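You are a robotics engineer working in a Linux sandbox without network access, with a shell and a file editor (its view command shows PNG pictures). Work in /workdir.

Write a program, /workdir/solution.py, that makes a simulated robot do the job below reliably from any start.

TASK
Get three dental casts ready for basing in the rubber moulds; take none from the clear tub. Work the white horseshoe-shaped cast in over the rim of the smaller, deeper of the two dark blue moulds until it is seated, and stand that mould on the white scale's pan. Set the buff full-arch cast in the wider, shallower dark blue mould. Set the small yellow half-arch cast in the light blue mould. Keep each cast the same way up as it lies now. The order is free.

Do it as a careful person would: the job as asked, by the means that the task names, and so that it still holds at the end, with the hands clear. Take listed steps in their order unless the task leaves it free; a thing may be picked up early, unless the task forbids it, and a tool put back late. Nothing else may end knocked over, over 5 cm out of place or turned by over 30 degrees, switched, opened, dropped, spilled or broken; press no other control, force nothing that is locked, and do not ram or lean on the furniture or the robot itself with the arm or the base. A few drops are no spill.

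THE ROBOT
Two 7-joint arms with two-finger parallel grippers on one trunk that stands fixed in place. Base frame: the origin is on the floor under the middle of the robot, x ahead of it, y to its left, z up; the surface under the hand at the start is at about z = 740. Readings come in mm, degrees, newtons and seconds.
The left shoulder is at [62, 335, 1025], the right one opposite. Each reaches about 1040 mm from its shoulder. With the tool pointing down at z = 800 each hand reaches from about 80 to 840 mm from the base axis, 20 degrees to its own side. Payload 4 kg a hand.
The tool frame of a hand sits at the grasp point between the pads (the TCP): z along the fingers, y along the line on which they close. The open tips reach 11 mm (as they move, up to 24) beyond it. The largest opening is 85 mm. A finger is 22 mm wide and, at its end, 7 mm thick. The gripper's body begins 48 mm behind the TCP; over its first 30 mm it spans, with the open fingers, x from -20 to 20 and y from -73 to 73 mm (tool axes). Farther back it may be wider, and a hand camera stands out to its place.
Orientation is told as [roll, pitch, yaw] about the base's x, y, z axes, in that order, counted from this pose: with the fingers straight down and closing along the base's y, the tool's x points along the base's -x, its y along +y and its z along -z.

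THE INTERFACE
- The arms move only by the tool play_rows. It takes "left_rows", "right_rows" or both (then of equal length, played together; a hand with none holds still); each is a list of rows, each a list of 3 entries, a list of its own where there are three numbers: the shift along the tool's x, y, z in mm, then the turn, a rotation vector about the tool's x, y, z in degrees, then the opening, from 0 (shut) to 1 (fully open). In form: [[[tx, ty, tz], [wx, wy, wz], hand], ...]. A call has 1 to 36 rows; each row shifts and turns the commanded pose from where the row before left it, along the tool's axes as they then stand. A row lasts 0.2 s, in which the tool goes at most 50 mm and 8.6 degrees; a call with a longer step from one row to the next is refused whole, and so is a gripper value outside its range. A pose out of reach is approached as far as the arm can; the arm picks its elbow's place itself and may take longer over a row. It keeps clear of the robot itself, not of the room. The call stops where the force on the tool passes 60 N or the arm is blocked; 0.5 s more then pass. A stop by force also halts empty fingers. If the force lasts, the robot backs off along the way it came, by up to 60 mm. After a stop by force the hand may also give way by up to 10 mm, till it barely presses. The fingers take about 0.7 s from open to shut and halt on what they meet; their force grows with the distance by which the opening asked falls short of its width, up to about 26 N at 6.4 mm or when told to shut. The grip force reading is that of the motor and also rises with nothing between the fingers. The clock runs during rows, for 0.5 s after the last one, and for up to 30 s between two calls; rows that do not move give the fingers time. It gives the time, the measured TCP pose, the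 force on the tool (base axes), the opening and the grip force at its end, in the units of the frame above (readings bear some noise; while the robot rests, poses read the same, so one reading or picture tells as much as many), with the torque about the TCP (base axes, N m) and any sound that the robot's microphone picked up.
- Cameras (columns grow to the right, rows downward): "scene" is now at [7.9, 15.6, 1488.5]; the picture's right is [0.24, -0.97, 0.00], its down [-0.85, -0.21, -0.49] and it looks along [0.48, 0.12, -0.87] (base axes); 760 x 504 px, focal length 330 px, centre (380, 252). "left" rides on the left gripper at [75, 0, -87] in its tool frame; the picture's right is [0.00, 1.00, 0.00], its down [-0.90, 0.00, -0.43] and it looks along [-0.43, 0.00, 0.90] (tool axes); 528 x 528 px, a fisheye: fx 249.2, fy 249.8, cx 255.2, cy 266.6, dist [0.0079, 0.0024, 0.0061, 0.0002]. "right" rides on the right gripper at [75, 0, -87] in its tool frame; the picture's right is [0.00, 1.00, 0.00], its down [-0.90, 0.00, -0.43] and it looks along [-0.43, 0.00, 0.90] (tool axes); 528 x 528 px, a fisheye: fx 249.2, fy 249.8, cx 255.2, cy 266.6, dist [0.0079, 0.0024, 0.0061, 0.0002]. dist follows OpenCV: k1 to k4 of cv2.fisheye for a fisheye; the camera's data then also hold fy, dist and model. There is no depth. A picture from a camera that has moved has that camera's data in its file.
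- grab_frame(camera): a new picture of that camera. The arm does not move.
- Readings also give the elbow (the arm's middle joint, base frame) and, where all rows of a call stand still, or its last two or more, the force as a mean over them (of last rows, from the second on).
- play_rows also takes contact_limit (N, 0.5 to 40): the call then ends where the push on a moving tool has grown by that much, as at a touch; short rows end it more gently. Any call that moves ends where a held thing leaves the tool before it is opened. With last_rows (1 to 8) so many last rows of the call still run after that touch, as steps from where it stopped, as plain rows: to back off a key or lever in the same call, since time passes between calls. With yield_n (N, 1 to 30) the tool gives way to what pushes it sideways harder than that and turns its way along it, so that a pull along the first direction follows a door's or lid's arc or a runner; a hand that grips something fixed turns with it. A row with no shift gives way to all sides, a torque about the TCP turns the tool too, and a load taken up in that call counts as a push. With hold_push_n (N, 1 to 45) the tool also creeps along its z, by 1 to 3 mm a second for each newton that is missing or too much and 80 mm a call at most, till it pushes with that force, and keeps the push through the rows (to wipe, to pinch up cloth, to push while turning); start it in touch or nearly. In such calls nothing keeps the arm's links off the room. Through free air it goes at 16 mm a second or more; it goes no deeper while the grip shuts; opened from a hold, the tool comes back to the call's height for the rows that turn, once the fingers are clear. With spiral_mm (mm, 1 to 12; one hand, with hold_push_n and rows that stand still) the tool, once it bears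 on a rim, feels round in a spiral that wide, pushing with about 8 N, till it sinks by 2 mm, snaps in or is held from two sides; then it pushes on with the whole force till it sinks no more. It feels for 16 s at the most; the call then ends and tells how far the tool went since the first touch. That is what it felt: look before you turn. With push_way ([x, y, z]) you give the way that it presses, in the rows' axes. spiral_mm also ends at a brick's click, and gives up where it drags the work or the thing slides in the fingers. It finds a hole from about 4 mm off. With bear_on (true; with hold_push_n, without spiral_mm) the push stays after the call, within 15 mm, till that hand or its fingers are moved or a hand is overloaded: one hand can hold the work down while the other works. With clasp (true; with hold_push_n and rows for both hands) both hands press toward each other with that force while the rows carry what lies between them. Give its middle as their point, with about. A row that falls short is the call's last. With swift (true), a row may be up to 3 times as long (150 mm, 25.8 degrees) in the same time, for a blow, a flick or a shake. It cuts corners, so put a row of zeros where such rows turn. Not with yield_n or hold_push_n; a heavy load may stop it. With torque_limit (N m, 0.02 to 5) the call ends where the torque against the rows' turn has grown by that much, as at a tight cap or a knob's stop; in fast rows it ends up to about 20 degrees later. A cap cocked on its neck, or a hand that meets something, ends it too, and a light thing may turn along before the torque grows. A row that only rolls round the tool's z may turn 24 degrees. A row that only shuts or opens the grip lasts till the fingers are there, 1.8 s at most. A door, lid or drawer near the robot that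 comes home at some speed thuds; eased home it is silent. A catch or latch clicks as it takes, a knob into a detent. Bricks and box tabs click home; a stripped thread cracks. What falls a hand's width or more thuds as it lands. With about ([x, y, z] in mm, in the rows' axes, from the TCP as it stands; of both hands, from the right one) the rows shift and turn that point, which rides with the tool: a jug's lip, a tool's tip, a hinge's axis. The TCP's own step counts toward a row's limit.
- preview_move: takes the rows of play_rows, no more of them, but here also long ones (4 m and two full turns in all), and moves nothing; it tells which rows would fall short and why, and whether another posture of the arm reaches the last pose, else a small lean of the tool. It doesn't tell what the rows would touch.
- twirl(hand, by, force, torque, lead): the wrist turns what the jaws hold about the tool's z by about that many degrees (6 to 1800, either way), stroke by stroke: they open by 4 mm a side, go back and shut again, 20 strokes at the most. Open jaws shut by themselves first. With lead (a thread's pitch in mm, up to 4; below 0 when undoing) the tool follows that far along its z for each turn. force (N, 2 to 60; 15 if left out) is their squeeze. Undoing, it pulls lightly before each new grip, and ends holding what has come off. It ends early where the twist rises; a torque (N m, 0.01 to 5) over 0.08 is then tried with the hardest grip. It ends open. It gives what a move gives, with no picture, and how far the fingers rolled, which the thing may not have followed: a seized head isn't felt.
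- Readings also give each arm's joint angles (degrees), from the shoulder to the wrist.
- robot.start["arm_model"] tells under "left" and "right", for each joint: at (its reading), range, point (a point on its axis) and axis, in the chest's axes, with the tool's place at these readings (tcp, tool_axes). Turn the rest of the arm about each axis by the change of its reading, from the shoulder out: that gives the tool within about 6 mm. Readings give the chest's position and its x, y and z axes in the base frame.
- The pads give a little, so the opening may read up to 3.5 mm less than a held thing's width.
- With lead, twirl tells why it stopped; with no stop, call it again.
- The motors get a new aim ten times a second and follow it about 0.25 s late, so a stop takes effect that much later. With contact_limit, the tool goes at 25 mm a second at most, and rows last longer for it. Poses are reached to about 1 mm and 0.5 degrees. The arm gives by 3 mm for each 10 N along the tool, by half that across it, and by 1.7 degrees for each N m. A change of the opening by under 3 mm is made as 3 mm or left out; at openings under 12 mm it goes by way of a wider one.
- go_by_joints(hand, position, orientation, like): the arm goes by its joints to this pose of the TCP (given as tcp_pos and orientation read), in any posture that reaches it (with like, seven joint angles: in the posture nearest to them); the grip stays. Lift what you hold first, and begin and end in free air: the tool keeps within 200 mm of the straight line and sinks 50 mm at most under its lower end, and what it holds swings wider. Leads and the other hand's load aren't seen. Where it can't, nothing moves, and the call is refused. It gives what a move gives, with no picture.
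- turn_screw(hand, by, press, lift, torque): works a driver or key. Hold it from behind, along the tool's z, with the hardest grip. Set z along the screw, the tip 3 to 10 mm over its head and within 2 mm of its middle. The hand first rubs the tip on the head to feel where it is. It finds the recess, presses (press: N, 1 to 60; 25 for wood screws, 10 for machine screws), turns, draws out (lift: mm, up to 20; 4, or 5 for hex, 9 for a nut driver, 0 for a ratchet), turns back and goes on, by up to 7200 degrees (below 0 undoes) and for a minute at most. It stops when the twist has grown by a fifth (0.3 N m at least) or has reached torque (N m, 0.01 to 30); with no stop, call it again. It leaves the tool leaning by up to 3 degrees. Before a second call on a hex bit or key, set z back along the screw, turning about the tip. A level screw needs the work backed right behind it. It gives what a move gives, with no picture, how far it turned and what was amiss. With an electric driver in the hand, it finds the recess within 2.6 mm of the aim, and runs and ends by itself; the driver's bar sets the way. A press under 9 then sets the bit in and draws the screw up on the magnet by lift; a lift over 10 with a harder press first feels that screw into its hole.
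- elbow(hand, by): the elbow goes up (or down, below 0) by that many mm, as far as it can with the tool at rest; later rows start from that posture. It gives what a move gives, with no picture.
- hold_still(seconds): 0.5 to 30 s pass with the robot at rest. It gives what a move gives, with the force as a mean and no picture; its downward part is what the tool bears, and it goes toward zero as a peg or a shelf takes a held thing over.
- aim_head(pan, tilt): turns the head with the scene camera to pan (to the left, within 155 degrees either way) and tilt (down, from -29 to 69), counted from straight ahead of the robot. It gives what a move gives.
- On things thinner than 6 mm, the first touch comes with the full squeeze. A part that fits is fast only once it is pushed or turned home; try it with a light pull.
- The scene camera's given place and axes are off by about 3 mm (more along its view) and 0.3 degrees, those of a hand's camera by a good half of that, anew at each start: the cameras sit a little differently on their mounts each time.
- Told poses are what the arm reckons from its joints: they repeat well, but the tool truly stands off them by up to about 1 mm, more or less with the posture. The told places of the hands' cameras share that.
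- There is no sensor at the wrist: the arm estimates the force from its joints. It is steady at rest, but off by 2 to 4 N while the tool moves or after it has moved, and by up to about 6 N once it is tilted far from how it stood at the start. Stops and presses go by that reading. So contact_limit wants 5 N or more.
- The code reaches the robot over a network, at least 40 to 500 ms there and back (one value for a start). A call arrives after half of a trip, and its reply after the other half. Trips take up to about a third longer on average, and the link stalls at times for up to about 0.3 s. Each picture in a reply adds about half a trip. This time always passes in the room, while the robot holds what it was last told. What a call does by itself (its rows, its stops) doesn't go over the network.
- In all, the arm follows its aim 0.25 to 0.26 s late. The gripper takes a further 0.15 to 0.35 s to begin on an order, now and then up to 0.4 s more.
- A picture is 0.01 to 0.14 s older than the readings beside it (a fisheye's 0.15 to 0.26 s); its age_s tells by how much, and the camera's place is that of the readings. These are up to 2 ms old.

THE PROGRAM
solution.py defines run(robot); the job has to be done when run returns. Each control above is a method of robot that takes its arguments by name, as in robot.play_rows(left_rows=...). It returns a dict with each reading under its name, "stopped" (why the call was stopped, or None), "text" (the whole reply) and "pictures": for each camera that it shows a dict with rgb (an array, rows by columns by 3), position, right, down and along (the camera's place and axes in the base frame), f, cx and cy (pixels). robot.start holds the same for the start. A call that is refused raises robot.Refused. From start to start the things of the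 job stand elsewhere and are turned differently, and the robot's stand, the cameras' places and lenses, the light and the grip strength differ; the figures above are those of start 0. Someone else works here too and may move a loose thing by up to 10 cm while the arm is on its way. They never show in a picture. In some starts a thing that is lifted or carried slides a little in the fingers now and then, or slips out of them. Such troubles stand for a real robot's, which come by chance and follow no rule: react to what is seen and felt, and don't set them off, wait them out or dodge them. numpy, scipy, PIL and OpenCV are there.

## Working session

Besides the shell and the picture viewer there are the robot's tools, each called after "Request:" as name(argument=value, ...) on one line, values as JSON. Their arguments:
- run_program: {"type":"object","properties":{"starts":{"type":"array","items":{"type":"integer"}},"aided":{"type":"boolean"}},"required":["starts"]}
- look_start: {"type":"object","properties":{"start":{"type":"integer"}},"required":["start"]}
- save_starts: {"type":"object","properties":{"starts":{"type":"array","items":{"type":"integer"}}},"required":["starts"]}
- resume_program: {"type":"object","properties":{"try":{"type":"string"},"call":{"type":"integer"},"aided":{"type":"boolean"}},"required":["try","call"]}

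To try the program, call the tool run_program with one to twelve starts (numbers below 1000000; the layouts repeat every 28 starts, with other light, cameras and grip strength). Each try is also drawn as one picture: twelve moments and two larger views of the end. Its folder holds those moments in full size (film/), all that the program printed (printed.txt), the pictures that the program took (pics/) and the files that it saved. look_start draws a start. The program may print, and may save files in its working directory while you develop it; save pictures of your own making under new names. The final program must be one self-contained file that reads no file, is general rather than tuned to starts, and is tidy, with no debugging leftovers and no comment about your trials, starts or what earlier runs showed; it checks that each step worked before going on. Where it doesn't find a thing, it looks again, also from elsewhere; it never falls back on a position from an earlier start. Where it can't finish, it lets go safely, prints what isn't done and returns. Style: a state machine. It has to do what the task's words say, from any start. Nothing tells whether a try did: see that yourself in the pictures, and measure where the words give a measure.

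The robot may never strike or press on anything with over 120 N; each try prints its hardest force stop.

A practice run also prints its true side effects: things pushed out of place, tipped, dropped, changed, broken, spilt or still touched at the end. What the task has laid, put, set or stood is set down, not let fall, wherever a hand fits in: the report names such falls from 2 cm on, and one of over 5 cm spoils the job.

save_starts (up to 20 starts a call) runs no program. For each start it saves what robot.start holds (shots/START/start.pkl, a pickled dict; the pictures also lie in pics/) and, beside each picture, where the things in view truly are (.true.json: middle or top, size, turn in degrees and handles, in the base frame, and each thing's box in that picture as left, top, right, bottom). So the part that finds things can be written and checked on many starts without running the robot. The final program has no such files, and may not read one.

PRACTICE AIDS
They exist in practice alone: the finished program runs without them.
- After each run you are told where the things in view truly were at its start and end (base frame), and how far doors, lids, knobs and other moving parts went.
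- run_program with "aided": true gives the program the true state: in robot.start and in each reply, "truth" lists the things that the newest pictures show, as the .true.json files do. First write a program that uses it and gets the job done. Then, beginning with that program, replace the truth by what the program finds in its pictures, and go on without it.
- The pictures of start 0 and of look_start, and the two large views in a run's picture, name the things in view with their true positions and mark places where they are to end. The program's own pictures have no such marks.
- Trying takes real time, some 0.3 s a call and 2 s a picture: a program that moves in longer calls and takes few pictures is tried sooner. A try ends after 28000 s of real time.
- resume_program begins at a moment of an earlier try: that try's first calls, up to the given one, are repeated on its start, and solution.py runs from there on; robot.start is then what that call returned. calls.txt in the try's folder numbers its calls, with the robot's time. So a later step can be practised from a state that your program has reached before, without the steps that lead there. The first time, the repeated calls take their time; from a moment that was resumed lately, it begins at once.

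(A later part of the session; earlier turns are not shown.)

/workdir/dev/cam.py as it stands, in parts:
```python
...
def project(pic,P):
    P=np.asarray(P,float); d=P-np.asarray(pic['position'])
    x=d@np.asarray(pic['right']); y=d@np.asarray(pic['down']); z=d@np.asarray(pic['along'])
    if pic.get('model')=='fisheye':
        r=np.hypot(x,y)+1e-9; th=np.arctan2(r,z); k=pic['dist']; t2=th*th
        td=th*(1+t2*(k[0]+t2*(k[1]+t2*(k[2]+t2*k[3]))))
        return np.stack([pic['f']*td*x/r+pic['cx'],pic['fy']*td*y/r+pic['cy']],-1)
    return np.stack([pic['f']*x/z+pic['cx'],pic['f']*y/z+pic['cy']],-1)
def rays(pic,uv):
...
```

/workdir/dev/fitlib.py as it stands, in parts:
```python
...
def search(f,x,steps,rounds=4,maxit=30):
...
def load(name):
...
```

View /workdir/view/a.png

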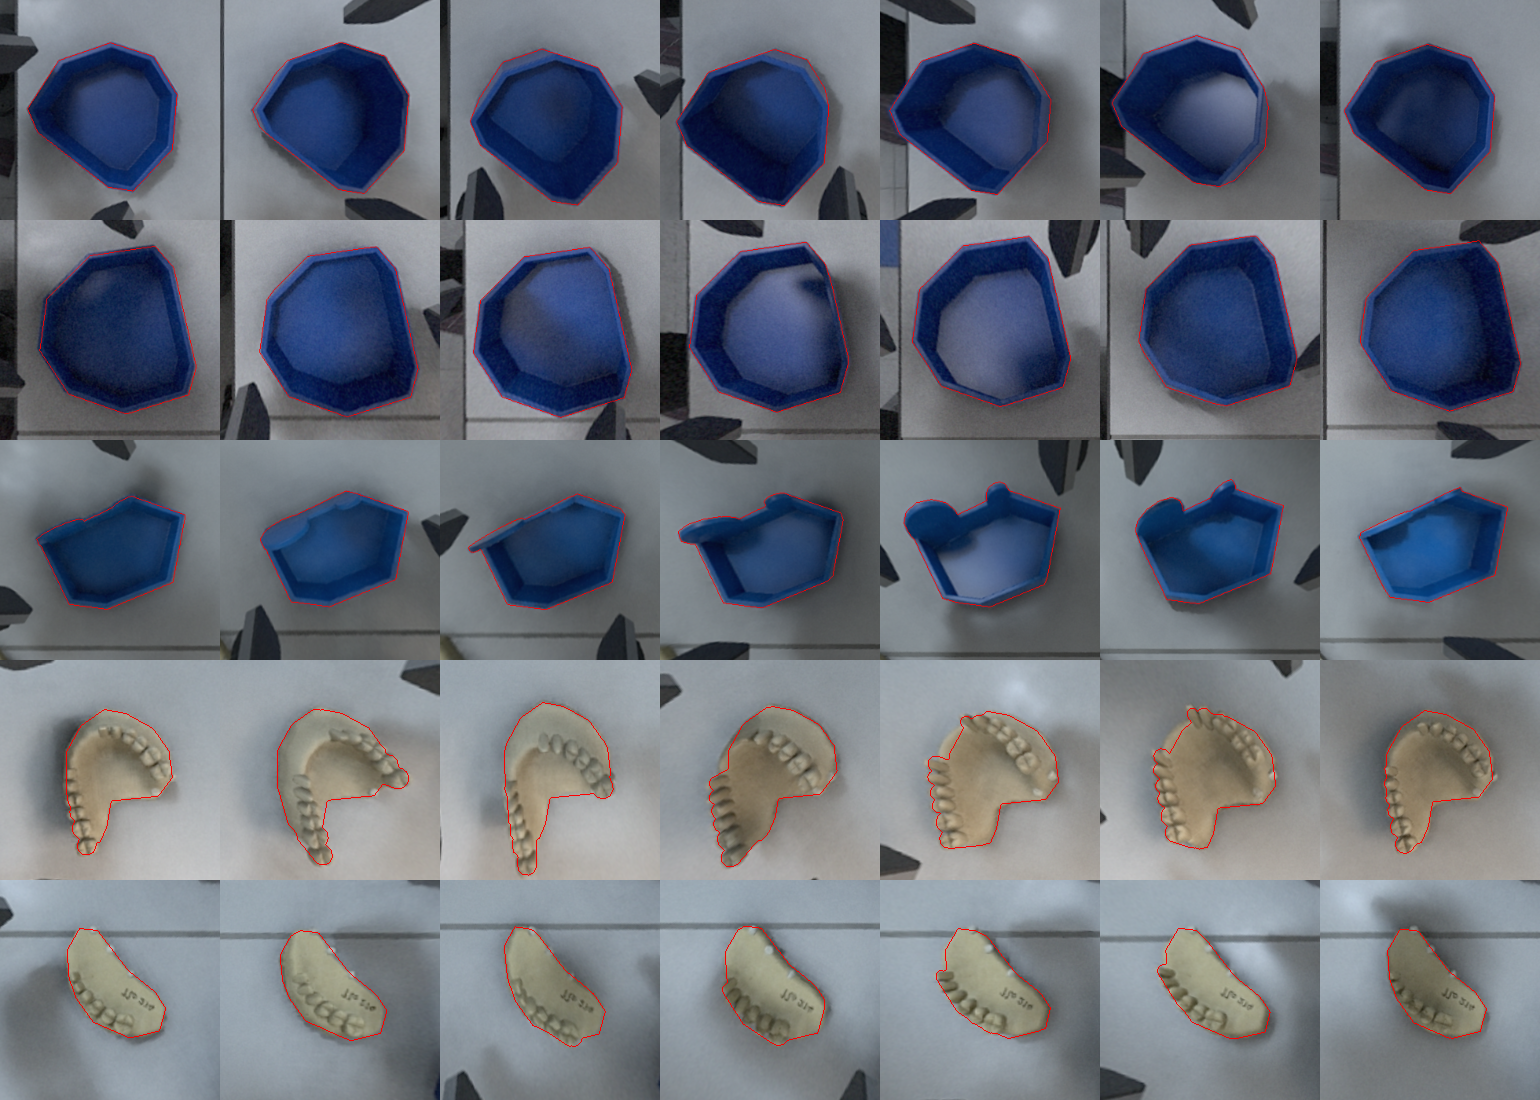

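```bash
cd /workdir; cat > dev/lamp.py <<'E'
import pickle,json,sys,numpy as np,cv2
sys.path.insert(0,'dev')
from cam import *
from scipy.optimize import least_squares
obs=[]
for s in range(28):
    d=pickle.load(open(f'shots/{s}/start.pkl','rb')); p=d['pictures']['scene']
    sc=[t for c in ['scene','right'] for t in json.load(open(f'shots/{s}/pics/000_{c}.true.json'))['things'] if t['name']=='kitchen scale pan'][0]['top']
    m=(p['rgb'].min(2)>245).astype(np.uint8); m[200:]=0
    n,l,st,_=cv2.connectedComponentsWithStats(m)
    if n<2: continue
    i=1+st[1:,4].argmax()
    if st[i,4]<150: continue
    ys,xs=np.nonzero(l==i); k=(xs+ys).argmax()
    q=dict(p); q['position']=p['position']-[sc[0]-608,sc[1]+200,0]
    obs.append((q,np.array([xs[k],ys[k]]),st[i],l==i))
r=least_squares(lambda P:np.concatenate([project(q,P)-u for q,u,_,_ in obs]),[800,400,1200],loss='soft_l1')
print(len(obs),r.x,np.abs(r.fun).round(0))
for q,u,st,m in obs:
    if st[1]>2 and st[4]>2500:
        c=cv2.approxPolyDP(cv2.convexHull(np.argwhere(m)[:,::-1]),4,True)[:,0]; ry=rays(q,c); print((q['position']+ry*((r.x[2]-q['position'][2])/ry[:,2])[:,None]).round(0).tolist())
ims=[]
acc=np.median([pickle.load(open(f'shots/{s}/start.pkl','rb'))['pictures'][c]['rgb'].mean(2) for s in range(28) for c in ['left','right']],0)
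im=cv2.resize((255*(acc[280:528,20:280]/255)**.6).astype(np.uint8),None,fx=3,fy=3,interpolation=cv2.INTER_CUBIC); im=cv2.cvtColor(im,8)
pic=dict(position=[75,0,-87],right=[0,1,0],down=[-0.9018,0,-0.4321],along=[-0.4321,0,0.9018],f=249.2,fy=249.8,cx=255.2,cy=266.6,dist=[0.0079, 0.0024, 0.0061, 0.0002],model='fisheye')
def box(x,y0,y1,z0,z1,col):
    P=np.array([[a,-b,c] for a in(-x,x) for b in (y0,y1) for c in (z0,z1)]); uv=(project(pic,P)-[20,280]+.5)*3-.5
    cv2.polylines(im,[cv2.convexHull(uv.round().astype(np.int32))],True,col,1)
box(11,42.5,49.5,11-38,11,(0,0,255)); box(11,49,56,-30,0,(0,255,0)); box(20,40,73,-78,-48,(255,255,0))
cv2.imwrite('view/a.png',im)
E
python3 dev/lamp.py
```

```text
17 [ 919.7784927   352.33211224 1014.889995  ] [0. 0. 1. 0. 1. 1. 4. 1. 2. 0. 1. 1. 0. 0. 2. 2. 2. 3. 2. 2. 0. 3. 2. 2.
 0. 1. 1. 2. 4. 1. 2. 2. 3. 0.]
[[918.0, 348.0, 1015.0], [1206.0, 751.0, 1015.0], [1615.0, 1106.0, 1015.0], [1114.0, 456.0, 1015.0]]
```

View /workdir/view/a.png

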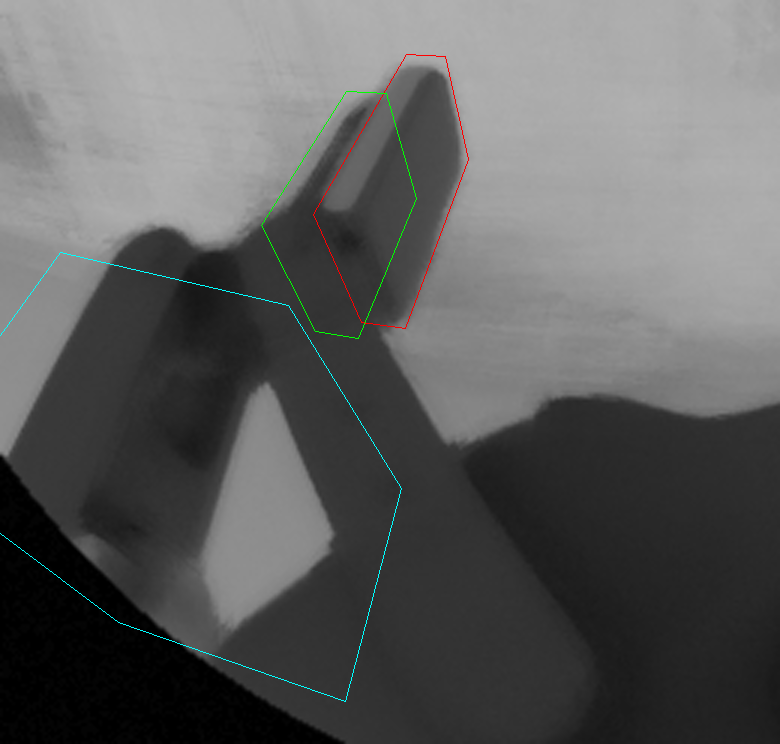

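```bash
cd /workdir; cat > dev/lamp2.py <<'E'
exec(open('dev/lamp.py').read().split('r=least')[0])
from scipy.ndimage import distance_transform_edt as edt, map_coordinates
from scipy.spatial.transform import Rotation as Rot
def corners(x):
    R=Rot.from_euler('zy',x[3:5][::1],degrees=True).as_matrix()
    return x[:3]+np.array([[0,0,0],[0,x[5],0],[0,x[5],x[6]],[0,0,x[6]]])@R.T
def cost(x):
    c=0
    for q,u,st,m in obs:
        im=np.zeros(m.shape,np.uint8); cv2.fillConvexPoly(im,(project(q,corners(x))*16).astype(np.int32),255,cv2.LINE_AA,4)
        c+=np.abs(im[:200]/255.-m[:200]).sum()
    return -c
from fitlib import search
best=None
for t in (-60,-30,0,30,60):
    x,b=search(cost,[920,352,1015,0,t,350,80],[16,16,16,8,16,32,16],5,15); print(x,b,corners(x).round(0).tolist())
d=pickle.load(open('shots/26/start.pkl','rb'))['pictures']['scene']['rgb']; e=pickle.load(open('shots/17/start.pkl','rb'))['pictures']['scene']['rgb']
cv2.imwrite('view/a.png',cv2.resize((255*(np.hstack([d[:300,:400],e[:300,:400]])/255)**.6).astype(np.uint8),None,fx=1.7,fy=1.7)[...,::-1])
E
python3 dev/lamp2.py
```

```text
[ 949.   358.  1047.   -25.5  -76.   174.   108. ] -12087.247058823528 [[949.0, 358.0, 1047.0], [967.0, 515.0, 1120.0], [862.0, 515.0, 1146.0], [844.0, 358.0, 1073.0]]
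[ 901.  356. 1035.  -23.  -26.  184.   89.] -10123.38431372549 [[901.0, 356.0, 1035.0], [966.0, 525.0, 1067.0], [927.0, 525.0, 1147.0], [862.0, 356.0, 1115.0]]
[ 888.  348. 1039.  -24.  -25.  190.   86.] -9974.427450980393 [[888.0, 348.0, 1039.0], [958.0, 522.0, 1072.0], [922.0, 522.0, 1150.0], [852.0, 348.0, 1117.0]]
[ 875.  349. 1047.  -31.   -6.  284.   57.] -10427.286274509803 [[875.0, 349.0, 1047.0], [1020.0, 592.0, 1062.0], [1015.0, 592.0, 1119.0], [869.0, 349.0, 1104.0]]
[ 900.  379. 1044.   26.   94.  180.   78.] -11735.803921568628 [[900.0, 379.0, 1044.0], [906.0, 541.0, 1123.0], [983.0, 541.0, 1117.0], [978.0, 379.0, 1039.0]]
```

View /workdir/view/a.png

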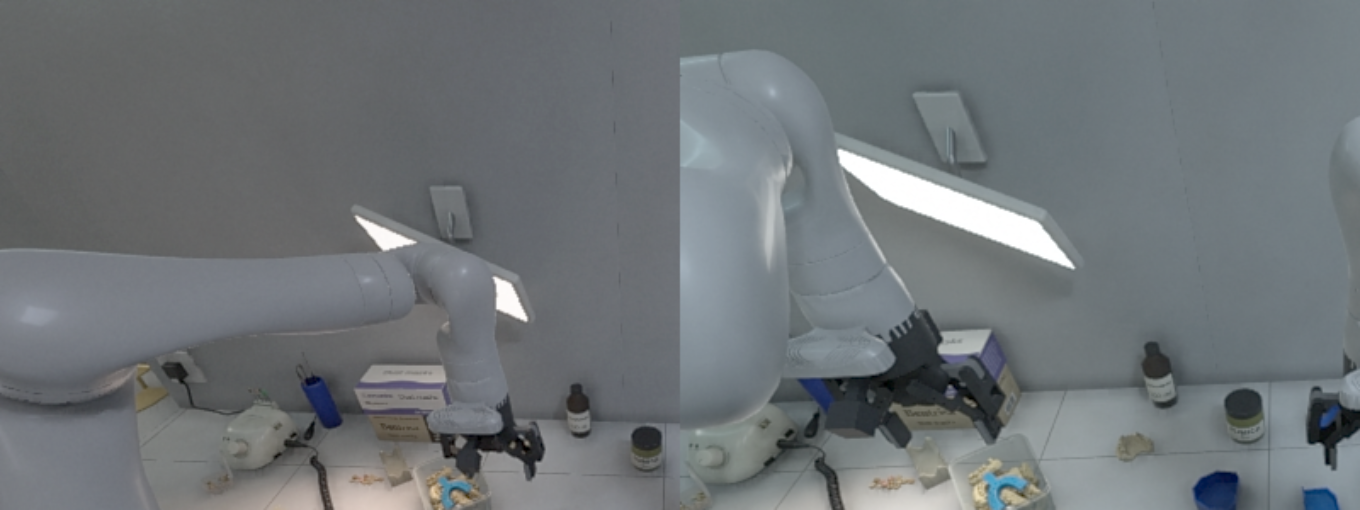

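```bash
cd /workdir; cat > dev/lamp3.py <<'E'
exec(open('dev/lamp.py').read().split('r=least')[0])
for name,d in (('B',(1,-1.1)),('C',(-1,-1)),('D',(-1,1.1))):
    O=[]
    for q,u,st,m in obs:
        p=np.argwhere(m)[:,::-1]; c=p[(p@np.array(d)).argmax()]
        if c[1]>3: O.append((q,c))
    r=least_squares(lambda P:np.concatenate([project(q,P)-u for q,u in O]),[800,400,1200],loss='cauchy')
    print(name,len(O),r.x.round(0),np.abs(r.fun).round(0))
E
python3 dev/lamp3.py
```

```text
B 12 [ 833.  347. 1133.] [ 2.  0.  2.  1.  2.  2. 39. 29. 24. 19.  1.  1.  0.  3.  0.  3.  1.  2.
  3.  1.  0.  0.  3.  0.]
C 8 [1882. 1005.  790.] [85. 33. 40.  0.  7.  0. 36.  3. 39. 13. 68. 14. 26. 10.  0. 21.]
D 11 [ 775.  371. 1146.] [  7.   1. 117.  54.  42.  17.  30.   0.  52.   8.   0.   6.  55.  22.
  92.  35.  17.   1.  19.  13.   0.   4.]
```

```bash
cd /workdir; ls; ls dev runs view; cat dev/base.py dev/cam.py dev/fitlib.py
```

```text
dev
pics
runs
shots
solution.py
start0
view
dev:
base.py
cam.py
e1.py
e2.py
e3.py
e4.py
e5.py
fit1.py
fitlib.py
lamp.py
lamp2.py
lamp3.py
list.py
mont.py
pics.py
v1.py
v2.py
v3.py

runs:
003_start0
004_start1
004_start12
004_start16
005_start12
006_start0
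007_start2

view:
a.png
b.png
c.png
fit_buff.png
fit_large.png
fit_medium.png
fit_numb.png
fit_small.png
l1.png
r1.png
sc1.png
import numpy as np, cv2, pickle, time
from scipy.spatial.transform import Rotation as Rot
R0=np.diag([-1.,1.,-1.])
def rmat(o): return Rot.from_euler('xyz',o,degrees=True).as_matrix()@R0
def rpy(R): return Rot.from_matrix(R@R0.T).as_euler('xyz',degrees=True)
def down(yaw): return rmat([0,0,yaw])
class Arm:
    def __init__(s,robot,side):
        s.r=robot; s.side=side; s.last=robot.start; s.grip=1.0
        s.sync(robot.start)
    def sync(s,rep):
        s.last=rep
        s.p=np.array(rep[s.side+'_tcp_pos'],float); s.R=rmat(rep[s.side+'_orientation'])
    def rows(s,p,R,step=40,astep=8,grip=None):
        g=s.grip if grip is None else grip
        rv=Rot.from_matrix(s.R.T@R).as_rotvec()
        n=max(1,int(np.ceil(max(np.linalg.norm(p-s.p)/step,np.degrees(np.linalg.norm(rv))/astep))))
        rows=[];Rc=s.R.copy();d=(np.array(p)-s.p)/n
        for i in range(n):
            rows.append([list(map(float,Rc.T@d)),list(map(float,np.degrees(rv)/n)),g])
            Rc=Rc@Rot.from_rotvec(rv/n).as_matrix()
        return rows
    def play(s,rows,**k):
        for i in range(0,len(rows),36):
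            rep=s.r.play_rows(**{s.side+'_rows':rows[i:i+36]},**k)
            s.last=rep
            if rep['stopped']: s.sync(rep); print('STOPPED',rep['stopped']); break
        return rep
    def go(s,p,R=None,step=40,astep=8,**k):
        p=np.array(p,float); R=s.R if R is None else R
        rows=s.rows(p,R,step,astep); s.p=p; s.R=R
        rep=s.play(rows,**k)
        return rep
    def hand(s,g,n=1):
        s.grip=g
        return s.play([[[0,0,0],[0,0,0],g]]*n)
    def info(s,tag=''):
        L=s.last;k=s.side
        print(tag,'t',L['time_s'],'p',L[k+'_tcp_pos'],'o',L[k+'_orientation'],'F',L[k+'_ft_force'],'T',L[k+'_torque'],'w',L[k+'_grip_width'],'gf',L[k+'_gripper_force'],'cmd',s.p.round(1))
def truth(rep):
    T={}
    for t in rep.get('truth',[]): T[t['name']]=t
    return T
SH={'left':np.array([60.,330.,1025.]),'right':np.array([60.,-330.,1025.])}
def azim(side,p): d=np.array(p[:2])-SH[side][:2]; return np.degrees(np.arctan2(d[1],d[0]))
def toolR(yaw,tilt=0):
    # yaw: heading of the tool's x (camera side); tilt>0 points the fingers toward the camera side
    return down(yaw+180)@Rot.from_euler('y',tilt,degrees=True).as_matrix()
def heading(R): return np.degrees(np.arctan2(R[1,0],R[0,0]))
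def home(robot,A,p):
    az=azim(A.side,p); sg=-1 if A.side=='left' else 1
    rep=robot.go_by_joints(hand=A.side,position=list(map(float,p)),orientation=list(map(float,rpy(toolR(az)))),like=[sg*az,20,0,90,0,70,0])
    A.sync(rep); A.info('home')
def goh(A,p,yaw,tilt=0,step=40,**k):
    p=np.array(p,float)
    wrap=lambda a:(a+180)%360-180
    a0=azim(A.side,A.p); a1=azim(A.side,p)
    y0=a0+wrap(heading(A.R)-a0); y1=a1+wrap(yaw-a1)
    n=int(np.ceil(abs(y1-y0)/120)); rows=[]; p0=A.p.copy(); t0=np.degrees(np.arcsin(A.R[2,0]))
    for i in range(1,max(n,1)+1):
        f=i/max(n,1); q=p0+(p-p0)*f; R=toolR(y0+(y1-y0)*f,t0+(tilt-t0)*f)
        rows+=A.rows(q,R,step); A.p=q; A.R=R
    return A.play(rows,**k)
def tip(w): return 11+57.15*(np.sqrt(1-((w/2-5)/57.15)**2)-0.755)
def rot2(a): a=np.radians(a); return np.array([[np.cos(a),-np.sin(a)],[np.sin(a),np.cos(a)]])
def wrap(a): return (a+180)%360-180
def tr(robot,A,names,tag=''):
    rep=robot.grab_frame(camera=A.side); T=truth(rep)
    for n in names:
        t=T.get(n); print('   ',tag,n,t and (t['centre'],t['yaw'],t['tilt'],t['foot_top_z']))
    return T
def jgo(robot,A,p,yaw,tilt=0):
    az=azim(A.side,p); sg=-1 if A.side=='left' else 1
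    rep=robot.go_by_joints(hand=A.side,position=list(map(float,p)),orientation=list(map(float,rpy(toolR(yaw,tilt)))),like=[sg*az,40,0,80,0,60,sg*float(wrap(yaw-az))])
    A.sync(rep); A.info('jgo')
import numpy as np, cv2
def project(pic,P):
    P=np.asarray(P,float); d=P-np.asarray(pic['position'])
    x=d@np.asarray(pic['right']); y=d@np.asarray(pic['down']); z=d@np.asarray(pic['along'])
    if pic.get('model')=='fisheye':
        r=np.hypot(x,y)+1e-9; th=np.arctan2(r,z); k=pic['dist']; t2=th*th
        td=th*(1+t2*(k[0]+t2*(k[1]+t2*(k[2]+t2*k[3]))))
        return np.stack([pic['f']*td*x/r+pic['cx'],pic['fy']*td*y/r+pic['cy']],-1)
    return np.stack([pic['f']*x/z+pic['cx'],pic['f']*y/z+pic['cy']],-1)
def rays(pic,uv):
    uv=np.asarray(uv,float)
    a=(uv[...,0]-pic['cx'])/pic['f']; b=(uv[...,1]-pic['cy'])/pic.get('fy',pic['f'])
    if pic.get('model')=='fisheye':
        td=np.hypot(a,b)+1e-9; th=td.copy(); k=pic['dist']
        for _ in range(8):
            t2=th*th; th=td/(1+t2*(k[0]+t2*(k[1]+t2*(k[2]+t2*k[3]))))
        x,y,z=np.sin(th)*a/td,np.sin(th)*b/td,np.cos(th)
    else: x,y,z=a,b,np.ones_like(a)
    return x[...,None]*np.asarray(pic['right'])+y[...,None]*np.asarray(pic['down'])+z[...,None]*np.asarray(pic['along'])
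def ortho(pic,c,yaw,z,half=60,s=4):
    n=int(2*half*s); g=(np.arange(n)+.5)/s-half
    X,Y=np.meshgrid(g,-g); a=np.radians(yaw)
    P=np.stack([c[0]+X*np.cos(a)-Y*np.sin(a),c[1]+X*np.sin(a)+Y*np.cos(a),np.full_like(X,z)],-1)
    uv=project(pic,P).astype(np.float32)
    return cv2.remap(pic['rgb'],uv[...,0],uv[...,1],cv2.INTER_CUBIC)
def grid(im,half,s,step=10):
    im=im.copy()
    for v in range(-int(half//step)*step,int(half)+1,step):
        k=int((v+half)*s)
        for w in range(-int(half//step)*step,int(half)+1,step):
            cv2.circle(im,(k,int((w+half)*s)),1,(255,0,0) if v and w else (0,255,0),-1)
    return im
import numpy as np, cv2, sys, pickle, glob
sys.path.insert(0,'dev')
from cam import project
def rot2(a): a=np.radians(a); return np.array([[np.cos(a),-np.sin(a)],[np.sin(a),np.cos(a)]])
class View:
    def __init__(s,pic,c,z,half,k):
        s.eye=np.array(pic['position'],float); s.c=np.array(c[:2],float); s.z=z; s.half=half; s.k=k; s.n=n=int(2*half*k)
        g=(np.arange(n)+.5)/k-half
        X,Y=np.meshgrid(g+c[0],g+c[1])
        uv=project(pic,np.stack([X,Y,np.full_like(X,z)],-1)).astype(np.float32)
        s.rgb=cv2.remap(pic['rgb'].astype(np.float32),uv[...,0],uv[...,1],cv2.INTER_CUBIC).clip(1,255)
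    def px(s,P):
        d=P-s.eye; q=s.eye[:2]+d[:,:2]*((s.z-s.eye[2])/d[:,2])[:,None]
        return (q-s.c+s.half)*s.k-.5
    def blur(s,a,mm): return cv2.GaussianBlur(a,(0,0),mm*s.k)
    def evidence(s,kind):
        r,g,b=cv2.split(s.blur(s.rgb,0.5))
        if kind=='white':
            l=np.log(s.rgb.mean(2)); d=s.blur(l,0.5)-s.blur(l,2.5)
            return np.tanh(d/0.06)
        if kind=='blue':
            c=(b-r)/(b+r+10); ref=np.percentile(c,25); return np.clip((c-ref-0.15)/0.1,-1,1)
        c=(g-b)/(g+b+10); ref=np.median(c[np.abs((b-r)/(b+r+10))<0.2]); return np.clip((c-ref-0.06)/0.05,-1,1)
    def draw(s,parts,pose,off=(0,0,0)):
        im=np.zeros((s.n,s.n),np.uint8); R=rot2(pose[3])
        for pts,val in parts:
            P=np.c_[pts[:,:2]@R.T,pts[:,2]]+pose[:3]+off
            h=cv2.convexHull((s.px(P)*16).round().astype(np.int32))
            cv2.fillConvexPoly(im,h,int(val),cv2.LINE_AA,4)
        return im
def at(p,z): p=np.asarray(p,float); return np.c_[p,np.full(len(p),z)]
def circ(x,y,r,n=10): a=np.arange(n)*2*np.pi/n; return np.c_[x+r*np.cos(a),y+r*np.sin(a)]
def search(f,x,steps,rounds=4,maxit=30):
    x=np.array(x,float); best=f(x); steps=np.array(steps,float)
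    for r in range(rounds):
        for it in range(maxit):
            imp=False
            for i in np.nonzero(steps)[0]:
                for sg in (1,-1):
                    y=x.copy(); y[i]+=sg*steps[i]; v=f(y)
                    if v>best: x,best,imp=y,v,True; break
            if not imp: break
        steps/=2
    return x,best
def load(name):
    out=[]
    for f in sorted(glob.glob('runs/004_*/views.pkl')):
        for n,side,p,T in pickle.load(open(f,'rb')):
            if n.startswith(name) and not(name=='medium' and 'start12' not in f):
                t=T[n]
                if out and np.linalg.norm(out[-1][1]['position']-p['position'])<3: continue
                out.append((f.split('/')[1]+side,p,np.array([*t['centre'][:2],740,t['yaw']])))
    return out
```

```bash
cd /workdir; cat dev/fit1.py; cat dev/e5.py; cat shots/0/pics/*scene*.true.json | head -80
```

```text
import sys; sys.path.insert(0,'dev')
from fitlib import *
def sym(h): h=np.array(h).reshape(-1,2); return np.vstack([h,h[::-1]*[-1,1]])
def dark(q):
    rim=np.vstack([sym(q[:8]),[[0,q[8]]]]); bot=(rim-[0,2])*q[9]/40+[0,2]
    return [(np.vstack([at(rim,q[10]),at(bot,0)]),255)]
def small(q):
    rim=q[:12].reshape(6,2); bot=(rim-[0,0])*q[12]/40+q[14:16]
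    parts=[(np.vstack([at(rim,q[13]),at(bot,0)]),255)]
    u=rim[2]-rim[1]; u/=np.linalg.norm(u); nrm=np.array([-u[1],u[0]])
    for d,z,r,o in (q[16:20],q[20:24]):
        c=circ(d,z,r,12); P=np.c_[rim[1]+c[:,:1]*u+o*nrm,c[:,1]]
        parts.append((np.vstack([P,P-[*(3*nrm),0]]),255))
    return parts
def buff(q):
    o=q[:30].reshape(-1,2); z=q[30]; t=q[31:].reshape(-1,4)
    ctr=np.array([[0,0.]])
    parts=[]
    for idx in ([0,1,2,3,8,12,13,14],[3,4,5,6,7,8],[8,9,10,11,12]):
        parts.append((np.vstack([at(o[idx],0),at(o[idx],z)]),255))
    for x,y,zz,r in t:
        parts.append((np.vstack([at(circ(x,y,r),zz),at(circ(x,y,r),6)]),255))
    return parts
def yellow(q):
    o=q[:22].reshape(-1,2); z=q[22]; t=q[25:].reshape(-1,4)
    parts=[]
    top=o*[q[23]/40,q[24]/40]
    for idx in ([0,1,2,3,9,10],[3,4,5,6,7,8,9]):
        parts.append((np.vstack([at(o[idx],0),at(top[idx],z)]),255))
    parts.append((np.vstack([np.vstack([at(circ(x,y,r),zz),at(circ(x,y,r),10)]) for x,y,zz,r in t]),255))
    return parts
M={'medium':(dark,[26.5,37.5,38.5,31,41,0,24,-28,-37.5,36,28],'blue',{10}),
 'large':(dark,[31,44,45,36.5,48,-2,28,-33,-44,37,20],'blue',{10}),
 'small':(small,[-45,21,-14,33,39,9,25,-29,4,-33,-37,-18,36,18,0,0,45,18,15,1,7,20,7,1],'blue',set()),
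 'buff':(buff,[-11,30,2,27,15,17,24,0,31,-19,28,-28,22,-30,14,-25,6,-17,-6,-20,-15,-25,-25,-18,-31,-5,-29,9,-21,22,6,
   -20,-12,25,4.8,-19,-3,25,4.8,-17,4,25,3.4,-14,9,25,3.4,-10,14,26,3,-6,16,27,2.5, 15,8,26,2.5,18,3,26,3,20,-4,25,3.4,22,-10,25,3.4,23,-17,25,4.8,26,-25,25,4.8],'yellow',set()),
 'numb':(yellow,[5,32,12,26,14,16,13,0,17,-25,11,-32,0,-28,-10,-19,-16,-8,-17,4,-9,24,12,39,39, -6,16,20,4.5,-10,1,21,4,-7,-15,21,3],'yellow',set())}
if __name__=='__main__':
  for name in sys.argv[1:]:
    mk,q,kind,fixed=M[name]; q=np.array(q,float)
    D=load(name); V=[View(p,pose,750,70 if kind=='blue' else 55,2) for _,p,pose in D]; E=[v.evidence(kind).astype(np.float32) for v in V]
    keys=sorted({d[0] for d in D}); cal={k:np.zeros(6) for k in keys}
    def sc(i,parts,c):
        p=D[i][1]; h=-p['down'].copy(); h[2]=0; h/=np.linalg.norm(h); off=c[0]*h+c[1]*np.array([-h[1],h[0],0])+[0,0,c[2]]
        return float((V[i].draw(parts,D[i][2]+[c[3],c[4],0,c[5]],off)*E[i]).sum())/255/4
    for it in range(3):
        parts=mk(q)
        for k in keys:
            I=[i for i in range(len(D)) if D[i][0]==k]
            cal[k],_=search(lambda c:sum(sc(i,parts,c) for i in I)-200*(c[3:]**2).sum()-3*c[2]**2,cal[k],[1,1,1,.3,.3,.3],3)
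        q0=np.array(M[name][1],float)
        def f(q): parts=mk(q); return sum(sc(i,parts,cal[D[i][0]]) for i in range(len(D)))-2*((q-q0)**2).sum()
        q,b=search(f,q,[0 if i in fixed else 1 for i in range(len(q))],2,3)
    print(name,len(D),q.tolist(),b/len(D)); print({k:v.round(1).tolist() for k,v in cal.items()})
    ims=[]
    for i in list(range(len(D)))[:7]:
        c=cal[D[i][0]];p=D[i][1]; h=-p['down'].copy(); h[2]=0; h/=np.linalg.norm(h); off=c[0]*h+c[1]*np.array([-h[1],h[0],0])+[0,0,c[2]]
        m=V[i].draw(mk(q),D[i][2]+[c[3],c[4],0,c[5]],off); im=(255*(V[i].rgb/255)**.7).astype(np.uint8)
        cv2.drawContours(im,cv2.findContours((m>200).astype(np.uint8),0,1)[0],-1,(255,0,0),1); ims.append(cv2.resize(im,(220,220)))
    cv2.imwrite(f'view/fit_{name}.png',np.hstack(ims)[...,::-1])
def run(robot):
    T=truth(robot.start)
    L=Arm(robot,'left'); Rr=Arm(robot,'right'); A=L
    home(robot,Rr,[400,-420,1000]); home(robot,L,[400,420,1000])
    W,M='white lower cast','medium base former'
    c=T[W]; m=T[M]; S=T['kitchen scale pan']['top']
    g=np.array([0,11.]); 
    p=np.array(c['centre'][:2])+rot2(c['yaw'])@g
    best=min([90,270],key=lambda f:max(abs(wrap(c['yaw']+f-azim('left',p))),abs(wrap(m['yaw']+f-azim('left',m['centre'])))))
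    jgo(robot,A,[*p,880],c['yaw']+best)
    A.hand(0.9)
    T=tr(robot,A,[W,M]); c=T[W]; p=np.array(c['centre'][:2])+rot2(c['yaw'])@g
    goh(A,[*p,820],c['yaw']+best); A.sync(A.last)
    goh(A,[*p,757.5+tip(60)],c['yaw']+best,step=10,contact_limit=8); A.info('down')
    A.hand(0,2); A.info('closed')
    goh(A,[*p,850],c['yaw']+best,step=15); A.info('lifted')
    T=tr(robot,A,[W,M]); c=T[W]; m=T.get(M,m); A.sync(A.last)
    rel=rot2(-heading(A.R))@(np.array(c['centre'][:2])-A.p[:2]); dy=c['yaw']-heading(A.R)
    for i in range(2):
        h=m['yaw']-dy
        q=np.array(m['centre'][:2])+rot2(m['yaw'])@[0,2.5]-rot2(h)@rel
        goh(A,[*q,830],h); A.info('over')
        T=tr(robot,A,[W,M]); m=T[M]; A.sync(A.last)
    goh(A,[*q,800],h,step=10)
    for z in [795,790,788]:
        goh(A,[*q,z],h,step=3,contact_limit=10); A.info('z%d'%z)
        if A.last['stopped']: break
    tr(robot,A,[W,M])
    A.hand((A.last['left_grip_width']+8)/85,2); A.info('open')
    tr(robot,A,[W,M])
    goh(A,[*q,810],h,step=5); A.info('up')
    m=tr(robot,A,[W,M])[M]
    A.hand(42/85,2)
    q=np.array(m['centre'][:2])+rot2(m['yaw'])@[0,6]
    goh(A,[*q,797],h,step=5)
    for F in [6,12,20,30]:
        goh(A,[*q,780],h,step=2,contact_limit=F); A.info('press%d'%F); print('tip',A.last['left_tcp_pos'][2]-tip(42))
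        tr(robot,A,[W,M])
        goh(A,[*q,797],h,step=5)
    goh(A,[*q,830],h,step=10); A.hand(1)
    m=tr(robot,A,[W,M])[M]
    q=np.array(m['centre'][:2]); h=min([m['yaw'],m['yaw']+180],key=lambda h:abs(wrap(h-azim('left',q))))
    goh(A,[*q,830],h); A.sync(A.last)
    goh(A,[*q,750+tip(74)],h,step=10,contact_limit=8); A.info('down')
    tr(robot,A,[W,M])
    A.hand(0,2); A.info('closed')
    tr(robot,A,[W,M])
    goh(A,[*q,830],h,step=10); A.info('lifted')
    tr(robot,A,[W,M])
    h=azim('left',S)
    goh(A,[*S[:2],830],h,step=25); A.info('over scale')
    tr(robot,A,[W,M]); A.sync(A.last)
    goh(A,[*S[:2],750+18+tip(74)-3],h,step=5,contact_limit=6); A.info('down')
    tr(robot,A,[W,M])
    A.hand(1,2)
    goh(A,[*S[:2],860],h,step=10); A.info('up')
    tr(robot,A,[W,M])
{"time_s": 0.0, "things": [{"name": "white lower cast", "centre": [528.0, 259.0, 752.0], "size": [70.0, 57.0, 24.0], "yaw": -88.0, "tilt": 0, "foot_top_z": [740.0, 764.0], "box": [329, 196, 354, 215]}, {"name": "medium base former", "centre": [535.0, 158.0, 754.0], "size": [82.0, 75.0, 28.0], "yaw": 111.0, "tilt": 0, "foot_top_z": [740.0, 768.0], "box": [361, 196, 391, 224]}, {"name": "kitchen scale pan", "top": [558.0, -200.0, 758.0], "size": [146.0, 140.0], "yaw": -90.0}, {"name": "buff upper cast", "centre": [623.0, 306.0, 754.0], "size": [63.0, 60.0, 28.0], "yaw": -78.0, "tilt": 0, "foot_top_z": [740.0, 768.0], "box": [324, 168, 344, 187]}, {"name": "large base former", "centre": [735.0, -20.0, 750.0], "size": [96.0, 88.0, 20.0], "yaw": 105.0, "tilt": 0, "foot_top_z": [740.0, 760.0], "box": [434, 155, 468, 182]}, {"name": "numbered yellow part cast", "centre": [418.0, 309.0, 751.0], "size": [36.0, 65.0, 22.0], "yaw": -46.0, "tilt": 0, "foot_top_z": [740.0, 762.0], "box": [302, 225, 320, 244]},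 {"name": "small base former", "centre": [372.0, 29.0, 756.0], "size": [90.0, 68.0, 33.0], "yaw": 99.0, "tilt": 0, "foot_top_z": [740.0, 773.0], "box": [392, 259, 429, 286]}, {"name": "blue impression tray", "centre": [601.0, 472.0, 782.0], "size": [65.0, 83.0, 10.0], "yaw": 139.0, "tilt": 16, "foot_top_z": [766.0, 797.0], "box": [267, 155, 291, 181]}, {"name": "white cast scrap", "centre": [542.0, 456.0, 767.0], "size": [58.0, 22.0, 20.0], "yaw": -66.0, "tilt": 65, "foot_top_z": [739.0, 795.0], "box": [266, 176, 283, 190]}, {"name": "yellow cast scrap", "centre": [591.0, 495.0, 784.0], "size": [57.0, 23.0, 20.0], "yaw": -157.0, "tilt": 47, "foot_top_z": [761.0, 806.0], "box": [261, 159, 270, 174]}, {"name": "yellow cast scrap", "centre": [577.0, 446.0, 774.0], "size": [57.0, 22.0, 20.0], "yaw": -121.0, "tilt": 37, "foot_top_z": [757.0, 790.0], "box": [275, 166, 291, 180]}, {"name": "yellow cast scrap", "centre": [595.0, 424.0, 778.0], "size": [59.0, 23.0, 20.0], "yaw": -130.0, "tilt": 5, "foot_top_z": [766.0, 789.0], "box": [285, 164, 299, 178]}, {"name": "yellow cast scrap", "centre": [572.0, 494.0, 772.0], "size": [57.0, 22.0, 20.0], "yaw": -146.0, "tilt": 21, "foot_top_z": [757.0, 787.0], "box": [261, 168, 272, 181]}, {"name": "buff cast scrap", "centre": [573.0, 467.0, 765.0], "size": [58.0, 22.0, 20.0], "yaw": -144.0, "tilt": 9, "foot_top_z": [751.0, 779.0]}, {"name": "clear tub", "centre": [603.0, 466.0, 774.0], "size": [152.0, 116.0, 69.0], "yaw": -147.0, "tilt": 0, "foot_top_z": [740.0, 809.0], "box": [251, 136, 302, 194]}, {"name": "green putty bite block", "centre": [567.0, 482.0, 754.0], "size": [58.0, 23.0, 20.0], "yaw": -147.0, "tilt": 0, "foot_top_z": [744.0, 764.0]}]}
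```

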